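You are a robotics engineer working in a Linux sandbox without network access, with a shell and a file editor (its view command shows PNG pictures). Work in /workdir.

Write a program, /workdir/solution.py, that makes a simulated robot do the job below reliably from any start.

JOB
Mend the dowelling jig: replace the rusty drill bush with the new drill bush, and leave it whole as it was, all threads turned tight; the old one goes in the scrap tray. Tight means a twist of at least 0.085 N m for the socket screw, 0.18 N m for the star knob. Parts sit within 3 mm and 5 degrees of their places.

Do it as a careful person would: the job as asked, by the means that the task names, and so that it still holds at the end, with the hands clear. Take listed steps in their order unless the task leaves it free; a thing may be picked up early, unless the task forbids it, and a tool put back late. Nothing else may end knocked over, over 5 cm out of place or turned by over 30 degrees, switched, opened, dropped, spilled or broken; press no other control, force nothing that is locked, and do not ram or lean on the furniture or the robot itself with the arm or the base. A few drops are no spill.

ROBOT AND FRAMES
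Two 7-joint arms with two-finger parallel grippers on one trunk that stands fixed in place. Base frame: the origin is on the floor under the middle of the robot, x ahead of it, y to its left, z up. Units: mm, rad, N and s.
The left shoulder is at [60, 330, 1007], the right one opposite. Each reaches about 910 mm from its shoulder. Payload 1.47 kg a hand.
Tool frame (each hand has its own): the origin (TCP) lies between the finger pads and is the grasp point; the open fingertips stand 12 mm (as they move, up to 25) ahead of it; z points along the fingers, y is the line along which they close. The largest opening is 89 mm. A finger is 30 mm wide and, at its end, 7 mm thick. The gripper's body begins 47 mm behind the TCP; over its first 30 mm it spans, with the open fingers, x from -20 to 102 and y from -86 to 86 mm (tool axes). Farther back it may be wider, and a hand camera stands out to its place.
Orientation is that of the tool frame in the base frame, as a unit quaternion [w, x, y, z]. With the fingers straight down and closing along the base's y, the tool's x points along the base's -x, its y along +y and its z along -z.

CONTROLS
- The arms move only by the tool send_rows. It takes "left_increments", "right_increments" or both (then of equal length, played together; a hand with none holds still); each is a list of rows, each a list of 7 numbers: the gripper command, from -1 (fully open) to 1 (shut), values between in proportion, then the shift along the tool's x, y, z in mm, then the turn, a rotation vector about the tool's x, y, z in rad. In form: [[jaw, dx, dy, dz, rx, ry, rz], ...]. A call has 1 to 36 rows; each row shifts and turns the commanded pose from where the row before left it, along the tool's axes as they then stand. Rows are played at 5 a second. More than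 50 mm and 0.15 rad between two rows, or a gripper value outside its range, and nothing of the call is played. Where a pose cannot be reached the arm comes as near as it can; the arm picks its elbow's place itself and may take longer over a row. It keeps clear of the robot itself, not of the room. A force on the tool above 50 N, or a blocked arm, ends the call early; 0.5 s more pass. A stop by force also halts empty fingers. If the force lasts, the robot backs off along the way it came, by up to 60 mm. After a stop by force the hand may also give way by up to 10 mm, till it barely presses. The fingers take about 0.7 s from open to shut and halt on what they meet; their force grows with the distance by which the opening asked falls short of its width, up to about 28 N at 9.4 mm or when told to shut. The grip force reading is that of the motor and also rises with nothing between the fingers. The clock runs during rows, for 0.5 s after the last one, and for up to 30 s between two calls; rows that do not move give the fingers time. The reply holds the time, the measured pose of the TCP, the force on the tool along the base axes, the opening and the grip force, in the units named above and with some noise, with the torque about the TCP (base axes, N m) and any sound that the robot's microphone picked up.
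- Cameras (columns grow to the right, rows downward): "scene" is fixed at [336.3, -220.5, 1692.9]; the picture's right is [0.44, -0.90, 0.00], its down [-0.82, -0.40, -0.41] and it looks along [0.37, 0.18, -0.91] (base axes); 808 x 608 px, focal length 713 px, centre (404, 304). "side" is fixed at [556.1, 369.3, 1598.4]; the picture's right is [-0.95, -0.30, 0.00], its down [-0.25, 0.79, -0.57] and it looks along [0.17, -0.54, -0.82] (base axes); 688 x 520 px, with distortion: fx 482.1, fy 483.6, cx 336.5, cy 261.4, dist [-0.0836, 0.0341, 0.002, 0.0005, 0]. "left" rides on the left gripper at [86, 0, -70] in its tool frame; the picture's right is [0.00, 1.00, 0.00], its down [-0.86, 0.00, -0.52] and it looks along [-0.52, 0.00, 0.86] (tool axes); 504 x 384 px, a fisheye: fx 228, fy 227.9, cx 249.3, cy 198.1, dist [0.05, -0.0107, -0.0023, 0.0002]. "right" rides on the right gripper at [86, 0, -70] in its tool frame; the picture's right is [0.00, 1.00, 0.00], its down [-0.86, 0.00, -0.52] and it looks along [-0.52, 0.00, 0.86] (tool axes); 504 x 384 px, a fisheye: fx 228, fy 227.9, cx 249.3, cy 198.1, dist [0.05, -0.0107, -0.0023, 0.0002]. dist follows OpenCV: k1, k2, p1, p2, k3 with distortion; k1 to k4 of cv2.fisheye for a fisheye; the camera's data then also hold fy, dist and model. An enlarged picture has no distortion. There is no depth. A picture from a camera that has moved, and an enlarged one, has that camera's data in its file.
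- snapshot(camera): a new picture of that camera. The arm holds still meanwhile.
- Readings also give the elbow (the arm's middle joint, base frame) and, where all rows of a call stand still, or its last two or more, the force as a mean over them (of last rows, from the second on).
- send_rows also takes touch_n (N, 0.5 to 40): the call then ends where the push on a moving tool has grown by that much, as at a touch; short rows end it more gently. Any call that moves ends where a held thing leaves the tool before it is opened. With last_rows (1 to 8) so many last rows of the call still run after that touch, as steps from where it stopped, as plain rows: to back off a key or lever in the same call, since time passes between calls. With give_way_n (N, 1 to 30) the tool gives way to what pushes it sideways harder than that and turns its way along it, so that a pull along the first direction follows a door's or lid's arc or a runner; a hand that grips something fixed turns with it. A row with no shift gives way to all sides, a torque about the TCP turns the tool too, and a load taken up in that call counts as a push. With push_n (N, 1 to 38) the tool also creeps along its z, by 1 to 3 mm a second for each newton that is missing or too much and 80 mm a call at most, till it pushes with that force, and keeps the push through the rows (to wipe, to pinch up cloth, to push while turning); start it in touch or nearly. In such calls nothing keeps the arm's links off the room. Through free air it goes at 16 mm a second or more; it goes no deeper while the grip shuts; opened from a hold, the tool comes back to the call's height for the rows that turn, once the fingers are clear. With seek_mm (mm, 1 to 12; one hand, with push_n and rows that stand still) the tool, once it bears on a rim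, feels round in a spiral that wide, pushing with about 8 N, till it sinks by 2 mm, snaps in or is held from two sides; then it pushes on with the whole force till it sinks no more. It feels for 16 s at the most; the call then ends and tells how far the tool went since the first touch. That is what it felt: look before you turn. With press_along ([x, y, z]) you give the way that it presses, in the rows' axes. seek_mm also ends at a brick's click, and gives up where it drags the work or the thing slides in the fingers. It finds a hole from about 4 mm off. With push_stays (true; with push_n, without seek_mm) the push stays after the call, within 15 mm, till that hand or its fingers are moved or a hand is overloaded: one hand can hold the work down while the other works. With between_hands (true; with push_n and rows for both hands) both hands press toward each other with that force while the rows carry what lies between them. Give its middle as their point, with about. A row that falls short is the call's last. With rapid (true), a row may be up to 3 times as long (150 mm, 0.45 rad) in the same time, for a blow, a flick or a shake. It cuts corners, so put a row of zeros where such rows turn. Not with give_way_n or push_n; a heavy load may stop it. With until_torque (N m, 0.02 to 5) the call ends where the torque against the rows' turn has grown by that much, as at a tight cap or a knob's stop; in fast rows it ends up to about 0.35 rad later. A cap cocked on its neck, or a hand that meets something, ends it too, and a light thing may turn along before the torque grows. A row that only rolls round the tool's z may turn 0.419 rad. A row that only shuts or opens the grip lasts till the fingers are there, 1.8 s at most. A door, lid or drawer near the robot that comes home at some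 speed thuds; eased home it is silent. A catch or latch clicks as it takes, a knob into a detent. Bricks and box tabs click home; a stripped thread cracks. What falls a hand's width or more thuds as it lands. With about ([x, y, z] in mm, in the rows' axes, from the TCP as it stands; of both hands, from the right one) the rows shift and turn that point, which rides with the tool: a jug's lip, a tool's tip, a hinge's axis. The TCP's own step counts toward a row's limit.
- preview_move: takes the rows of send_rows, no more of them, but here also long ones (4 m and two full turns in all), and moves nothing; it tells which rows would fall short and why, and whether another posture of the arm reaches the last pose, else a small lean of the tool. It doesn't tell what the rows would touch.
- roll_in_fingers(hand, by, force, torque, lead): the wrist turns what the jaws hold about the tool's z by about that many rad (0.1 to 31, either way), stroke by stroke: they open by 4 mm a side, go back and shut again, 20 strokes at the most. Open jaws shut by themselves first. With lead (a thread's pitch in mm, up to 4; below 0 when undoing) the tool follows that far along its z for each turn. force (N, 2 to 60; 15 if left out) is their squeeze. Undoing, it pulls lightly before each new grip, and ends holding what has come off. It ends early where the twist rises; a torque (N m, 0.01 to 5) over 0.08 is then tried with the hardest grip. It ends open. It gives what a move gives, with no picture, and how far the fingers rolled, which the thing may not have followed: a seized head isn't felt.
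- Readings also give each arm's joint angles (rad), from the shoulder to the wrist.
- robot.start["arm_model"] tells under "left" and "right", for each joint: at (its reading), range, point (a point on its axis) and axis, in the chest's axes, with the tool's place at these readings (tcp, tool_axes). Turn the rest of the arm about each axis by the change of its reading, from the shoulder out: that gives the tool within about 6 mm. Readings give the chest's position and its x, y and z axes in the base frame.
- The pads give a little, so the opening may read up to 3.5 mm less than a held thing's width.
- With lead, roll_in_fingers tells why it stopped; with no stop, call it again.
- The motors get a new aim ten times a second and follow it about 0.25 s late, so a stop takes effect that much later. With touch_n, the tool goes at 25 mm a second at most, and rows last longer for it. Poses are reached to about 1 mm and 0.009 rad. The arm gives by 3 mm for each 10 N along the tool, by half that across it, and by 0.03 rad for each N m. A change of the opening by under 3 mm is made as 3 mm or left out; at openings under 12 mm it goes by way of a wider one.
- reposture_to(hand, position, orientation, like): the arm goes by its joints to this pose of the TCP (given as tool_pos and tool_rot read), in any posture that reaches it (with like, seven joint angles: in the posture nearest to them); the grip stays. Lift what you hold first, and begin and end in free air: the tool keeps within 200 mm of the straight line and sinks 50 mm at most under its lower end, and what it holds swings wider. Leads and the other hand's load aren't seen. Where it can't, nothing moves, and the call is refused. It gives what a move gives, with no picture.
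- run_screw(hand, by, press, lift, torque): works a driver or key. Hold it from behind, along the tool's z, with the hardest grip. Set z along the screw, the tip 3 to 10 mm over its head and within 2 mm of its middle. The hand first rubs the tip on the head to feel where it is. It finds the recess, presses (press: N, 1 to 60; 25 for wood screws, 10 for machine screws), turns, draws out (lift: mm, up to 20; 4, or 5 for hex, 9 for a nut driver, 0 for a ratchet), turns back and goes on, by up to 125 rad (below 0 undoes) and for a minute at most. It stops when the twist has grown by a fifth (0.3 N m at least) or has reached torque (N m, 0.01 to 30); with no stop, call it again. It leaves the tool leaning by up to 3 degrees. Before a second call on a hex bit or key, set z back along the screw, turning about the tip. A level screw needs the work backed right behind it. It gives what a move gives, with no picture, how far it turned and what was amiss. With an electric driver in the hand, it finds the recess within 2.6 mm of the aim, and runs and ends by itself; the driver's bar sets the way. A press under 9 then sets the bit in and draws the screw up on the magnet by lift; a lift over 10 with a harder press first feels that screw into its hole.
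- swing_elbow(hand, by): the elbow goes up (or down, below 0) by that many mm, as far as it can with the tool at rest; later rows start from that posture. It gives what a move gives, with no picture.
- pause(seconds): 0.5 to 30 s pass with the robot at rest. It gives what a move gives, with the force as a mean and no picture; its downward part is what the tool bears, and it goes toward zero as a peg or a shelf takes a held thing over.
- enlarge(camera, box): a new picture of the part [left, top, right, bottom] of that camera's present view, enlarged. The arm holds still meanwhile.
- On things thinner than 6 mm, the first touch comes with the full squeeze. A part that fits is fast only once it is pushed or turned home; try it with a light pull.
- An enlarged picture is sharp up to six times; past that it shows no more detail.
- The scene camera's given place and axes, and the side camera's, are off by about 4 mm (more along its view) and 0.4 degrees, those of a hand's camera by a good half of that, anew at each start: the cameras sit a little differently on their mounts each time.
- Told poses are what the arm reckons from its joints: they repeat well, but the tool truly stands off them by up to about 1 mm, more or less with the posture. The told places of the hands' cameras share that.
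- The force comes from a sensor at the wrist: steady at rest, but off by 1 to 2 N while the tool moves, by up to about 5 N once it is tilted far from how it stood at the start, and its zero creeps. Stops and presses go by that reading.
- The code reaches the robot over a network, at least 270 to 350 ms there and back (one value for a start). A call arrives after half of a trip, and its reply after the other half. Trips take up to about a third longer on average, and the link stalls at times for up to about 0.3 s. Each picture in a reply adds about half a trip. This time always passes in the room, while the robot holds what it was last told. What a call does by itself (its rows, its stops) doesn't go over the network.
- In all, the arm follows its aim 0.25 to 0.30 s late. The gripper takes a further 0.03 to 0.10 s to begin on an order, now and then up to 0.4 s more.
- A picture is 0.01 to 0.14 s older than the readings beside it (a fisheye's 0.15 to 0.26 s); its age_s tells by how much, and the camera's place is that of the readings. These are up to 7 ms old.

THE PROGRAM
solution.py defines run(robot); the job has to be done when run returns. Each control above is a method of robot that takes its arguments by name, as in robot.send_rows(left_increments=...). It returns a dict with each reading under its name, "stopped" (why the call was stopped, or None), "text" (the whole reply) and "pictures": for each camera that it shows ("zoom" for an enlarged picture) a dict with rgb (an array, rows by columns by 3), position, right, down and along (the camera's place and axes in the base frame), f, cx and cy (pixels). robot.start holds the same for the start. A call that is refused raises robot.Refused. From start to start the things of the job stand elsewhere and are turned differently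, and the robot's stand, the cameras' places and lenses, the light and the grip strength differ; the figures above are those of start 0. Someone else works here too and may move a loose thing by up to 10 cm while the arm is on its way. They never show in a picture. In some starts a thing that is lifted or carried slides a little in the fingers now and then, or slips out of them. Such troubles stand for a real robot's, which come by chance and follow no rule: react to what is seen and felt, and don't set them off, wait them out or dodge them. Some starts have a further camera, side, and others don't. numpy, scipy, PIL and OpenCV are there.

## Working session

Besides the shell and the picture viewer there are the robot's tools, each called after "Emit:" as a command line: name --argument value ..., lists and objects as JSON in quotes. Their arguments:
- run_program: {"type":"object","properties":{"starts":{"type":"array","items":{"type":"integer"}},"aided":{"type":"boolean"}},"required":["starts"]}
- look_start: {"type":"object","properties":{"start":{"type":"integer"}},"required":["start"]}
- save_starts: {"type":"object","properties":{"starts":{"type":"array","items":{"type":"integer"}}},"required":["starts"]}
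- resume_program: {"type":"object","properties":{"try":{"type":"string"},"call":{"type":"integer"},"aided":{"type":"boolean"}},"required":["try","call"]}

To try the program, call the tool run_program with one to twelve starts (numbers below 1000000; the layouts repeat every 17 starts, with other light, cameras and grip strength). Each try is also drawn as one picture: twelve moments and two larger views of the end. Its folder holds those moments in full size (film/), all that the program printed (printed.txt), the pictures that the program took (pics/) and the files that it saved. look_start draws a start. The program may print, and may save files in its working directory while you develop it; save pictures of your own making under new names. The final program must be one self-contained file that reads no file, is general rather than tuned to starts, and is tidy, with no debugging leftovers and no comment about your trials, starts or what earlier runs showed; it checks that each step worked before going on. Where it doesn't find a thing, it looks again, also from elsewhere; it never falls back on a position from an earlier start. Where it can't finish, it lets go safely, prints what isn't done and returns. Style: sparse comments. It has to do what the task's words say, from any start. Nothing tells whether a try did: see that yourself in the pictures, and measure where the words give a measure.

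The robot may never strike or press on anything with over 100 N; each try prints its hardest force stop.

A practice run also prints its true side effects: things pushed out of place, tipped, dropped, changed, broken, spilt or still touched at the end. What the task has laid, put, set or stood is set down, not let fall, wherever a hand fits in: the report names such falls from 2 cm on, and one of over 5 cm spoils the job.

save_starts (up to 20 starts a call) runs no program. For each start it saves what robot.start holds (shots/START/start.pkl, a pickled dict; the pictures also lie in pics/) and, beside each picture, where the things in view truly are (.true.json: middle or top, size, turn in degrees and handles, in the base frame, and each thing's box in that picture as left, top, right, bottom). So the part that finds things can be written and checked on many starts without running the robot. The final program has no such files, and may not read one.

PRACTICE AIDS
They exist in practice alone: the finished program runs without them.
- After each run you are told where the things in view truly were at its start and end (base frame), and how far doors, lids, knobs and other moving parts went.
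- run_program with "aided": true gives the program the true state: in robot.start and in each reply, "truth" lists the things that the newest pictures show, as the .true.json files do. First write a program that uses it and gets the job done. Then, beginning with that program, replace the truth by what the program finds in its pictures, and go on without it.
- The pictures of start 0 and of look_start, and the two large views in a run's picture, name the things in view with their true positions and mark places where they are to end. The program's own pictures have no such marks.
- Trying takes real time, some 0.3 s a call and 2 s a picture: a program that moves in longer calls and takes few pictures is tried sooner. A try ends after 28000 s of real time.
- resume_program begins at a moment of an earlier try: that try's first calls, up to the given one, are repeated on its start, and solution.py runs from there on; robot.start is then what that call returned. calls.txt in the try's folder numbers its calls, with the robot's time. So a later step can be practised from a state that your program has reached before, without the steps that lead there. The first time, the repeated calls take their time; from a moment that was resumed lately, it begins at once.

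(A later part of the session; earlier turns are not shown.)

```bash
cd /workdir && cat src/b_vision.py src/e_bench.py
```

```text
# ---------------------------------------------------------------- seeing

FLAT = np.eye(6)[:, [0, 1, 5]]          # ways to move: shift x, y, z, then turn x, y, z
LEVEL = np.eye(6)[:, [0, 1, 2, 5]]
SHIFT = np.eye(6)[:, [0, 1]]


def pixels_of(picture, points):
    """Where points show in a camera's whole, distorted picture."""
    x, y, z = ((points - picture['position']) @ picture[k] for k in ('right', 'down', 'along'))
    r, k = np.hypot(x, y) + 1e-9, picture.get('dist', [0] * 4)
    if picture.get('model') == 'fisheye':
        t = np.arctan2(r, z)
        scale = t * np.polyval([*k[3::-1], 1], t * t) / r
    else:
        z = np.maximum(z, 1.0)
        scale = np.polyval([k[1], k[0], 1], np.minimum(r / z, 1.0) ** 2) / z
    return [picture['cx'], picture['cy']] + picture['f'] * np.column_stack([scale * x, scale * y])


def camera_pose(picture):
    T = axes(*(picture[k] for k in ('right', 'down', 'along', 'position')))
    T[:3, :3] = Rotation.from_matrix(T[:3, :3]).as_matrix()
    return T


class View:
    """An enlarged picture, its camera's pose and what hides parts of it."""

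    def __init__(self, picture, pose, cover=None):
        self.rgb, self.pose, self.cover = picture['rgb'], pose, cover
        self.f, self.centre = picture['f'], np.array([picture['cx'], picture['cy']])
        self.size = np.array(self.rgb.shape[1::-1])
        self.tone = np.log(self.rgb.astype(np.float32) + 25)
        self._slopes, self._maps = {}, {}

    @property
    def eye(self):
        return self.pose[:3, 3]

    def project(self, points):
        local = (points - self.eye) @ self.pose[:3, :3]
        depth = np.maximum(local[..., 2:], 1.0)
        return self.centre + self.f * local[..., :2] / depth, depth[..., 0] / self.f

    def inside(self, pixels):
        return ((pixels > 3) & (pixels < self.size - 4)).all(-1)

    def slopes(self, blur):
        blur = 2 ** (round(2 * np.log2(np.clip(blur, 1, 6))) / 2)
        if blur not in self._slopes:
            smooth = cv2.GaussianBlur(self.tone, (0, 0), blur) * blur / 8
            self._slopes[blur] = [cv2.Sobel(smooth, cv2.CV_32F, *d) for d in ((1, 0), (0, 1))]
        return self._slopes[blur]

    def samples(self, shape, T, most=None):
        """Visible edge points, their pixels and normals, and the mm that a pixel spans there."""
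        points, tangents = shape.outline(T, self.eye, self.cover, most)
        pixels, scale = self.project(points)
        way = (self.project(points + 0.1 * tangents)[0] - pixels) * scale[:, None]
        keep = self.inside(pixels) & (norm(way, axis=1) > 0.02)
        return points[keep], pixels[keep], unit(way[keep]) @ [[0, 1], [-1, 0]], scale[keep]

    def offsets(self, shape, T, reach):
        """For each visible edge point: the way (base frame) and distance to the picture's edge."""
        points, pixels, normals, scale = self.samples(shape, T)
        if len(points) < 8:
            return points, points, scale * 0, scale * 0
        steps = np.linspace(-1, 1, 21)
        span = np.maximum(reach / scale, 2.5)
        probe = (pixels[:, None] + (span[:, None] * steps)[..., None] * normals[:, None]).astype(np.float32)
        gx, gy = (cv2.remap(g, probe, None, cv2.INTER_LINEAR) for g in self.slopes(np.median(span) / 7))
        nx, ny = normals.T[:, :, None, None]
        power = norm(gx * nx + gy * ny, axis=2) - norm(gy * nx - gx * ny, axis=2)
        before, mid, after = power[:, :-2], power[:, 1:-1], power[:, 2:]
        merit = np.sqrt(np.maximum(mid, 0)) * np.exp(-1.2 * steps[1:-1] ** 2) * (mid >= np.maximum(before, after))
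        row, best = np.arange(len(points)), merit.argmax(1)
        before, mid, after = before[row, best], mid[row, best], after[row, best]
        fine = np.clip((after - before) / (2 * (2 * mid - before - after) + 1e-9), -0.5, 0.5)
        distance = (steps[best + 1] + 0.1 * fine) * span * scale
        weight = np.clip((mid - 0.007) / 0.028, 0, 1) * (merit[row, best] > 0)
        ways = np.column_stack([normals, -((pixels - self.centre) * normals).sum(1) / self.f])
        return points, ways @ self.pose[:3, :3].T, distance, weight

    def score(self, shape, T):
        """The share of the visible outline that the picture bears out."""
        slack = 0.35 + self.project(T[:3, 3])[1]
        points, _, distance, weight = self.offsets(shape, T, 2 * slack)
        return (np.sqrt(weight) * (abs(distance) < slack)).sum() / max(len(points), 25)

    def edge_maps(self, slack):
        """Edge strength in eight directions, widened by so many pixels."""
        slack = max(1, int(round(slack)))
        if slack not in self._maps:
            gx, gy = self.slopes(slack / 3)
            maps = []
            for t in np.arange(8) * PI / 8:
                c, s = np.cos(t), np.sin(t)
                power = norm(gx * c + gy * s, axis=2) - 2 * norm(gy * c - gx * s, axis=2)
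                power = np.sqrt(np.clip((power - 0.01) / 0.08, 0, 1)).astype(np.float32)
                power = cv2.dilate(power, np.ones((2 * slack - 1,) * 2, np.uint8))
                maps.append(cv2.GaussianBlur(power, (0, 0), slack / 2))
            self._maps[slack] = np.pad(np.stack(maps)[:, 1:-1, 1:-1], ((0, 0), (1, 1), (1, 1)))
        return self._maps[slack]

    def sweep(self, shape, poses, radius, step):
        """Slide each pose over a level square; give (merit, best pose) for each, best first."""
        span = spread(-radius, radius, step)
        shifts, found = grid(span, span, [0.0]), []
        maps = self.edge_maps(0.7 * step / self.project(poses[0][:3, 3])[1])
        for T in poses:
            points, _, normals, _ = self.samples(shape, T, 220)
            if len(points) < 12:
                continue
            bins = np.rint(np.arctan2(normals[:, 1], normals[:, 0]) * 8 / PI).astype(int) % 8
            pixels = np.clip(np.rint(self.project(points + shifts[:, None])[0]), 0, self.size - 1).astype(int)
            merit = maps[bins, pixels[..., 1], pixels[..., 0]].sum(1) / max(len(points), 25)
            found.append((merit.max(), frame(shifts[merit.argmax()]) @ T))
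        return sorted(found, key=lambda f: -f[0])

    def colour_share(self, shape, T, test):
        """The share of the shape's visible area that passes a colour test."""
        points = carry(T, shape.skin + 0.15 * (shape.skin.mean(0) - shape.skin))
        pixels = self.project(points)[0]
        keep = self.inside(pixels)
        if self.cover is not None:
            keep &= ~self.cover.hides(points, self.eye)
        if keep.sum() < 5:
            return 0.0
        u, v = pixels[keep].astype(int).T
        return test(*self.rgb[v, u].T.astype(float)).mean()


def distinct(rated, shape, most):
    """The (rating, pose) pairs, best first, with only so many at one place."""
    kept, middle = [], shape.skin.mean(0)
    for rating, T in sorted(rated, key=lambda f: -f[0]):
        if sum(norm(carry(T, middle) - carry(F, middle)) < 18 for _, F in kept) < most:
            kept.append((rating, T))
    return kept


def robust(distance, weight, reach):
    return np.sqrt(weight) * np.clip(1 - (distance / reach) ** 2, 0, 1)


def fit(views, shape, T, ways=FLAT, reach=2.5, about=None, stiffness=0.3):
    """Move a shape in the given ways until its outline lies on the pictures' edges."""
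    for span in np.geomspace(reach, 0.6, 6):
        centre = T[:3, 3] if about is None else carry(T, about)
        A, b = [np.diag([1, 1, 1, 20, 20, 20]) * stiffness], [np.zeros(6)]
        for view in views:
            points, normals, distance, weight = view.offsets(shape, T, span)
            w = robust(distance, weight, max(span, 2.5 * view.project(centre)[1]))
            A.append(np.hstack([normals, np.cross(points - centre, normals)]) * w[:, None])
            b.append(distance * w)
        step = ways @ np.linalg.lstsq(np.vstack(A) @ ways, np.concatenate(b), rcond=None)[0]
        T = twist(step[:3], step[3:], centre) @ T
    return T


def calibrate(views, tools, shape, poses):
    """From one still shape, found in each of several hand pictures: its pose and the camera seat's error."""
    told = [inv(tool) @ view.pose for view, tool in zip(views, tools)]
    A = np.vstack([np.hstack([np.eye(2), -tool[:2, :2]]) for tool in tools])
    x, y, *shift = np.linalg.lstsq(A, np.concatenate([T[:2, 3] for T in poses]), rcond=None)[0]
    T = frame((x, y, np.mean([T[2, 3] for T in poses])), yaw_of(poses[0]))
    error = np.array([*shift, 0, 0, 0, 0])
    prior = np.diag([0.3, 0.3, 100, 300, 300, 300])
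    for span in np.geomspace(2.0, 0.6, 7):
        A, b = [np.hstack([np.zeros((6, 4)), prior])], [-prior @ error]
        for view, tool, seat in zip(views, tools, told):
            view.pose = tool @ twist(error[:3], error[3:], seat[:3, 3]) @ seat
            points, normals, distance, weight = view.offsets(shape, T, span)
            w, R = robust(distance, weight, max(span, 1.0)), tool[:3, :3]
            thing = np.hstack([normals, np.cross(points - T[:3, 3], normals)]) @ LEVEL
            camera = np.hstack([normals @ R, np.cross(points - view.eye, normals) @ R])
            A.append(np.hstack([thing, -camera]) * w[:, None])
            b.append(distance * w)
        step = np.linalg.lstsq(np.vstack(A), np.concatenate(b), rcond=None)[0]
        T = twist(step[:3], step[3] * UP, T[:3, 3]) @ T
        error += step[4:]
    return T, twist(error[:3], error[3:], told[0][:3, 3])


# ---------------------------------------------------------------- knowing where things are

MAT, BENCH = 749.0, 740.0
SURE = 0.6          # share of an outline that must be seen to believe a pose
QUARTER = PI / 2


class Bench:
    """The things on the bench, and the looking that keeps their poses true."""

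    def __init__(self, robot):
        self.link = Link(robot)
        self.right, self.left = Arm(self.link, 'right'), Arm(self.link, 'left')
        self.fixed = {name: np.eye(4) for name in ('scene', 'side') if name in robot.start['pictures']}
        lengthwise, crosswise, sixfold = (0, PI), (QUARTER, -QUARTER), np.arange(6) * PI / 3
        anyhow = np.arange(72) * PI / 36
        lying = ((0, QUARTER - 0.15), (0, QUARTER + 0.09))
        bush_grips = [Grip((0, 0, 33), 14, 6.5, anyhow, 8), Grip((0, 0, 22), 20, 6, anyhow, 7),
                      Grip((0, 0, 20), 40, 5, lengthwise, 14, -QUARTER), Grip((0, 0, 7), 14, 5, anyhow[::2], 8)]
        self.board = Part('board', board_shape(), 2 * PI)
        self.holder = Part('screw holder', holder_shape(), PI)
        self.block = Part('key block', block_shape(), PI)
        self.tray = Part('scrap tray', tray_shape(), PI, is_yellow)
        self.key = Part('hex key', key_shape(), PI, is_red,
                        [Grip((0, 0, 104), 20, 20, lengthwise, 20), Grip((0, 0, 104), 76, 6, crosswise)],
                        [(0, QUARTER), (0, QUARTER - 0.07)], 41)
        self.body = Part('jig', body_shape(), 2 * PI, is_painted,
                         [Grip((u, 0, 24), 56, 5, lengthwise, 16) for u in (-42, 42)])
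        self.plate = Part('keeper plate', plate_shape(), 2 * PI, None, [Grip((0, 0, 5), 52, 3, lengthwise)], (), 33)
        self.bar = Part('stop bar', bar_shape(), PI, is_red,
                        [Grip((0, 0, 8), 18, 0.5, lengthwise, 9), Grip((0, 0, 8), 16, 4, lengthwise)],
                        [(0, QUARTER)], 23)
        self.knob = Part('star knob', knob_shape(), PI / 3, None, [Grip((0, 0, 15), 28, 7, sixfold, 11)], (), 7)
        self.screws = [Part('socket screw', screw_shape(), 0, None,
                            [Grip((6.5 * np.sign(u), 0, 23), 10, 1.4, lengthwise, 5), Grip((0, 0, 23), 10, 1.4, anyhow, 8)],
                            lying[:1], 20) for u, _ in SCREW_SEATS]
        self.bushes = [Part('drill bush', bush_shape(), 0, None, bush_grips, lying, 20) for _ in BUSH_SEATS]
        self.new = Part('new bush', bush_shape(), 0, None, bush_grips, (*lying, (0, PI)), 20)
        seats = [(self.key, self.block, frame((0, 0, 4), QUARTER)), (self.plate, self.body, frame((0, 0, 34))),
                 (self.bar, self.body, frame((*STUD, 44))), (self.knob, self.body, frame((*STUD, 60))),
                 *((screw, self.plate, frame((*at, -10))) for screw, at in zip(self.screws, SCREW_SEATS)),
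                 *((bush, self.body, frame((*at, 10))) for bush, at in zip(self.bushes, BUSH_SEATS))]
        for part, *seat in seats:
            part.parent, part.offset = part.seat = seat
        self.fittings = {self.holder: (-70, 250, 0), self.block: (-72, -250, 0), self.tray: (85, -250, 0)}
        self.parts = [self.board, *self.fittings, self.body, self.new] + [part for part, _, _ in seats]

    def root(self, part):
        while isinstance(part.parent, Part) and part is not self.key:
            part = part.parent
        return part

    def known(self, *without):
        return [p for p in self.parts if self.board.offset is not None and not self.root(p).lost
                and not any(p.rides_on(other) for other in without)]

    def figure(self, part):
        """The shape of a part with all that rides on it."""
        def within(p):
            return np.eye(4) if p is part else within(p.parent) @ p.offset
        shape = Shape()
        for p in self.parts:
            if p.rides_on(part):
                shape.add(p.shape, within(p), outlined=p is part or p is not self.key)
        return shape

    def relief(self, *without, kept=()):
        held = [arm.held for arm in (self.left, self.right) if arm.held]
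        things = [(p.shape, p.pose) for p in self.known(*without, *held)]
        things += [(Shape(50).box(200, 440, 0, 260, (345, 0)), self.board.pose), *kept]      # the leaflet's stand
        return Relief([Shape().add(shape, T, False) for shape, T in things], BENCH)

    def zoom(self, camera, points, *subjects):
        """A view from a hand (an Arm) or a fixed camera, with all but its subjects as cover."""
        if isinstance(camera, Arm):
            view = camera.picture(points)
        else:
            picture = self.link.enlarge(camera, self.link.robot.start['pictures'][camera], points)
            view = View(picture, self.fixed[camera] @ camera_pose(picture), Shape())
        for part in self.known(*subjects):
            view.cover.add(part.shape, part.pose, False)
        return view

    @staticmethod
    def around(points, margin):
        return (points[:, None] + margin * grid((-1, 1), (-1, 1), [0])).reshape(-1, 3)

    def rate(self, view, part, shape, T):
        share = 1.0 if part.colour is None or part is self.body else view.colour_share(shape, T, part.colour)
        return view.score(shape, T) * min(1.0, 0.3 + 10 * share)

    def match(self, view, part, T, radius=8.0, turn=0.12, ways=FLAT):
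        """The best (rating, pose) of a part near an expected pose."""
        shape = self.figure(part)
        middle = carry(T, shape.skin.mean(0))
        size = norm(carry(T, shape.skin)[:, :2] - middle[:2], axis=1).max()
        step = max(radius / 9, 0.7)
        turns = [0] if not part.period and tilt_of(T) < 0.3 else spread(-turn, turn, 1.5 * step / size)
        found = view.sweep(shape, [twist([0, 0, 0], a * UP, middle) @ T for a in turns], radius, step)
        poses = [fit([view], shape, F, ways, 1.5 * step + 0.5) for _, F in found[:2]]
        return max(((self.rate(view, part, shape, F), F) for F in poses), key=lambda f: f[0], default=(0, T))

    def scan(self, view, part, centre, radius):
        """Likely (rating, pose) of a part lying anyhow within a radius, best first."""
        shape, relief = self.figure(part), self.relief(part, self.key)
        size = np.ptp(shape.skin, axis=0).max()
        step, cell = np.clip(size / 30, 1.5, 4), max(24, size / 2.5)
        if part.colour:
            mask = part.colour(*view.rgb.astype(float).transpose(2, 0, 1))
        else:
            mask = np.hypot(*(norm(g, axis=2) for g in view.slopes(1))) > 0.07
        mask = mask.astype(np.uint8)
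        for _, corners, _, size_of in view.cover.solids:
            if size_of < 100 and part is not self.body and corners[:, 2].max() > MAT + 5:
                hull = cv2.convexHull(np.clip(view.project(corners)[0], -3000, 3000).astype(np.int32))
                cv2.fillConvexPoly(mask, hull, 0)
                cv2.polylines(mask, [hull], True, 0, 5)
        total = cv2.integral(np.pad(mask, 100))
        span, found = spread(-radius, radius, cell), []
        for xy in centre[:2] + grid(span, span):
            floor = min(relief.under(xy), MAT + 44)
            pixel, scale = view.project(np.array([*xy, floor + 15]))
            if not view.inside(pixel):
                continue
            (u, v), r = pixel.astype(int) + 100, min(int(0.7 * cell / scale), 99)
            if (total[v + r, u + r] + total[v - r, u - r] - total[v + r, u - r] - total[v - r, u + r]) * scale < 25:
                continue
            floors = {floor, min(floor, MAT)} if part is not self.body else {MAT}
            poses = [part.resting(rest, xy, yaw, z) for z in floors for rest in part.rests
                     for yaw in self.yaws(part, rest, 3.5 * step / size)]
            found += view.sweep(shape, poses, 0.6 * cell, step)[:4]
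        found = [(merit, T) for merit, T in found if relief.buried(carry(T, shape.skin), MAT + 5) < 0.12]
        poses = [fit([view], shape, T, FLAT, 1.5 * step) for _, T in distinct(found, shape, 4)[:24]]
        return distinct([(self.rate(view, part, shape, T), T) for T in poses], shape, 1)

    @staticmethod
    def yaws(part, rest, step):
        period = part.period if abs(rest[2, 2]) > 0.9 else 2 * PI
        return spread(0, period, step)[:-1] if period else np.zeros(1)

    def locate_board(self):
        """The board's pose, and the fixed camera that shows it."""
        middle, shape = np.array([720, -100, MAT]), board_shape()
        for part, at in self.fittings.items():
            shape.add(part.shape, frame(at))
        for camera in self.fixed:
            view = self.zoom(camera, self.around(middle[None], 420), *self.parts)
            found = view.sweep(shape, [frame(middle, yaw) for yaw in spread(-0.3, 0.3, 0.025)], 240, 6)
            T = fit([view], shape, found[0][1], FLAT, 9)
            if view.score(shape, T) > 0.35:
                return T, camera
        raise Trouble('the board was not found')

    def place_board(self, T):
        self.board.pose = T
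        for part, at in self.fittings.items():
            part.pose = T @ frame(at)

    def follow_board(self):
        """If the board has slid, take all that stands on it to have gone along."""
        old, (new, _) = self.board.pose, self.locate_board()
        if norm(carry(new, self.board.shape.skin) - carry(old, self.board.shape.skin), axis=1).max() > 6:
            for part in self.parts:
                if part.parent is None and (abs(carry(inv(old), part.pose[:3, 3])[:2]) < [155, 320]).all():
                    part.pose = new @ inv(old) @ part.pose

    def survey(self):
        """Find the board and the jig on it."""
        T, camera = self.locate_board()
        self.place_board(T)
        self.body.pose, self.new.pose = T, T @ frame((45, 290, 0))
        self.body.lost = self.new.lost = True
        view = self.zoom(camera, carry(T, self.board.shape.skin), self.body)
        for rating, T in self.scan(view, self.body, T[:3, 3], 340)[:1]:
            if rating > SURE:
                self.body.pose, self.body.lost = T, False
```

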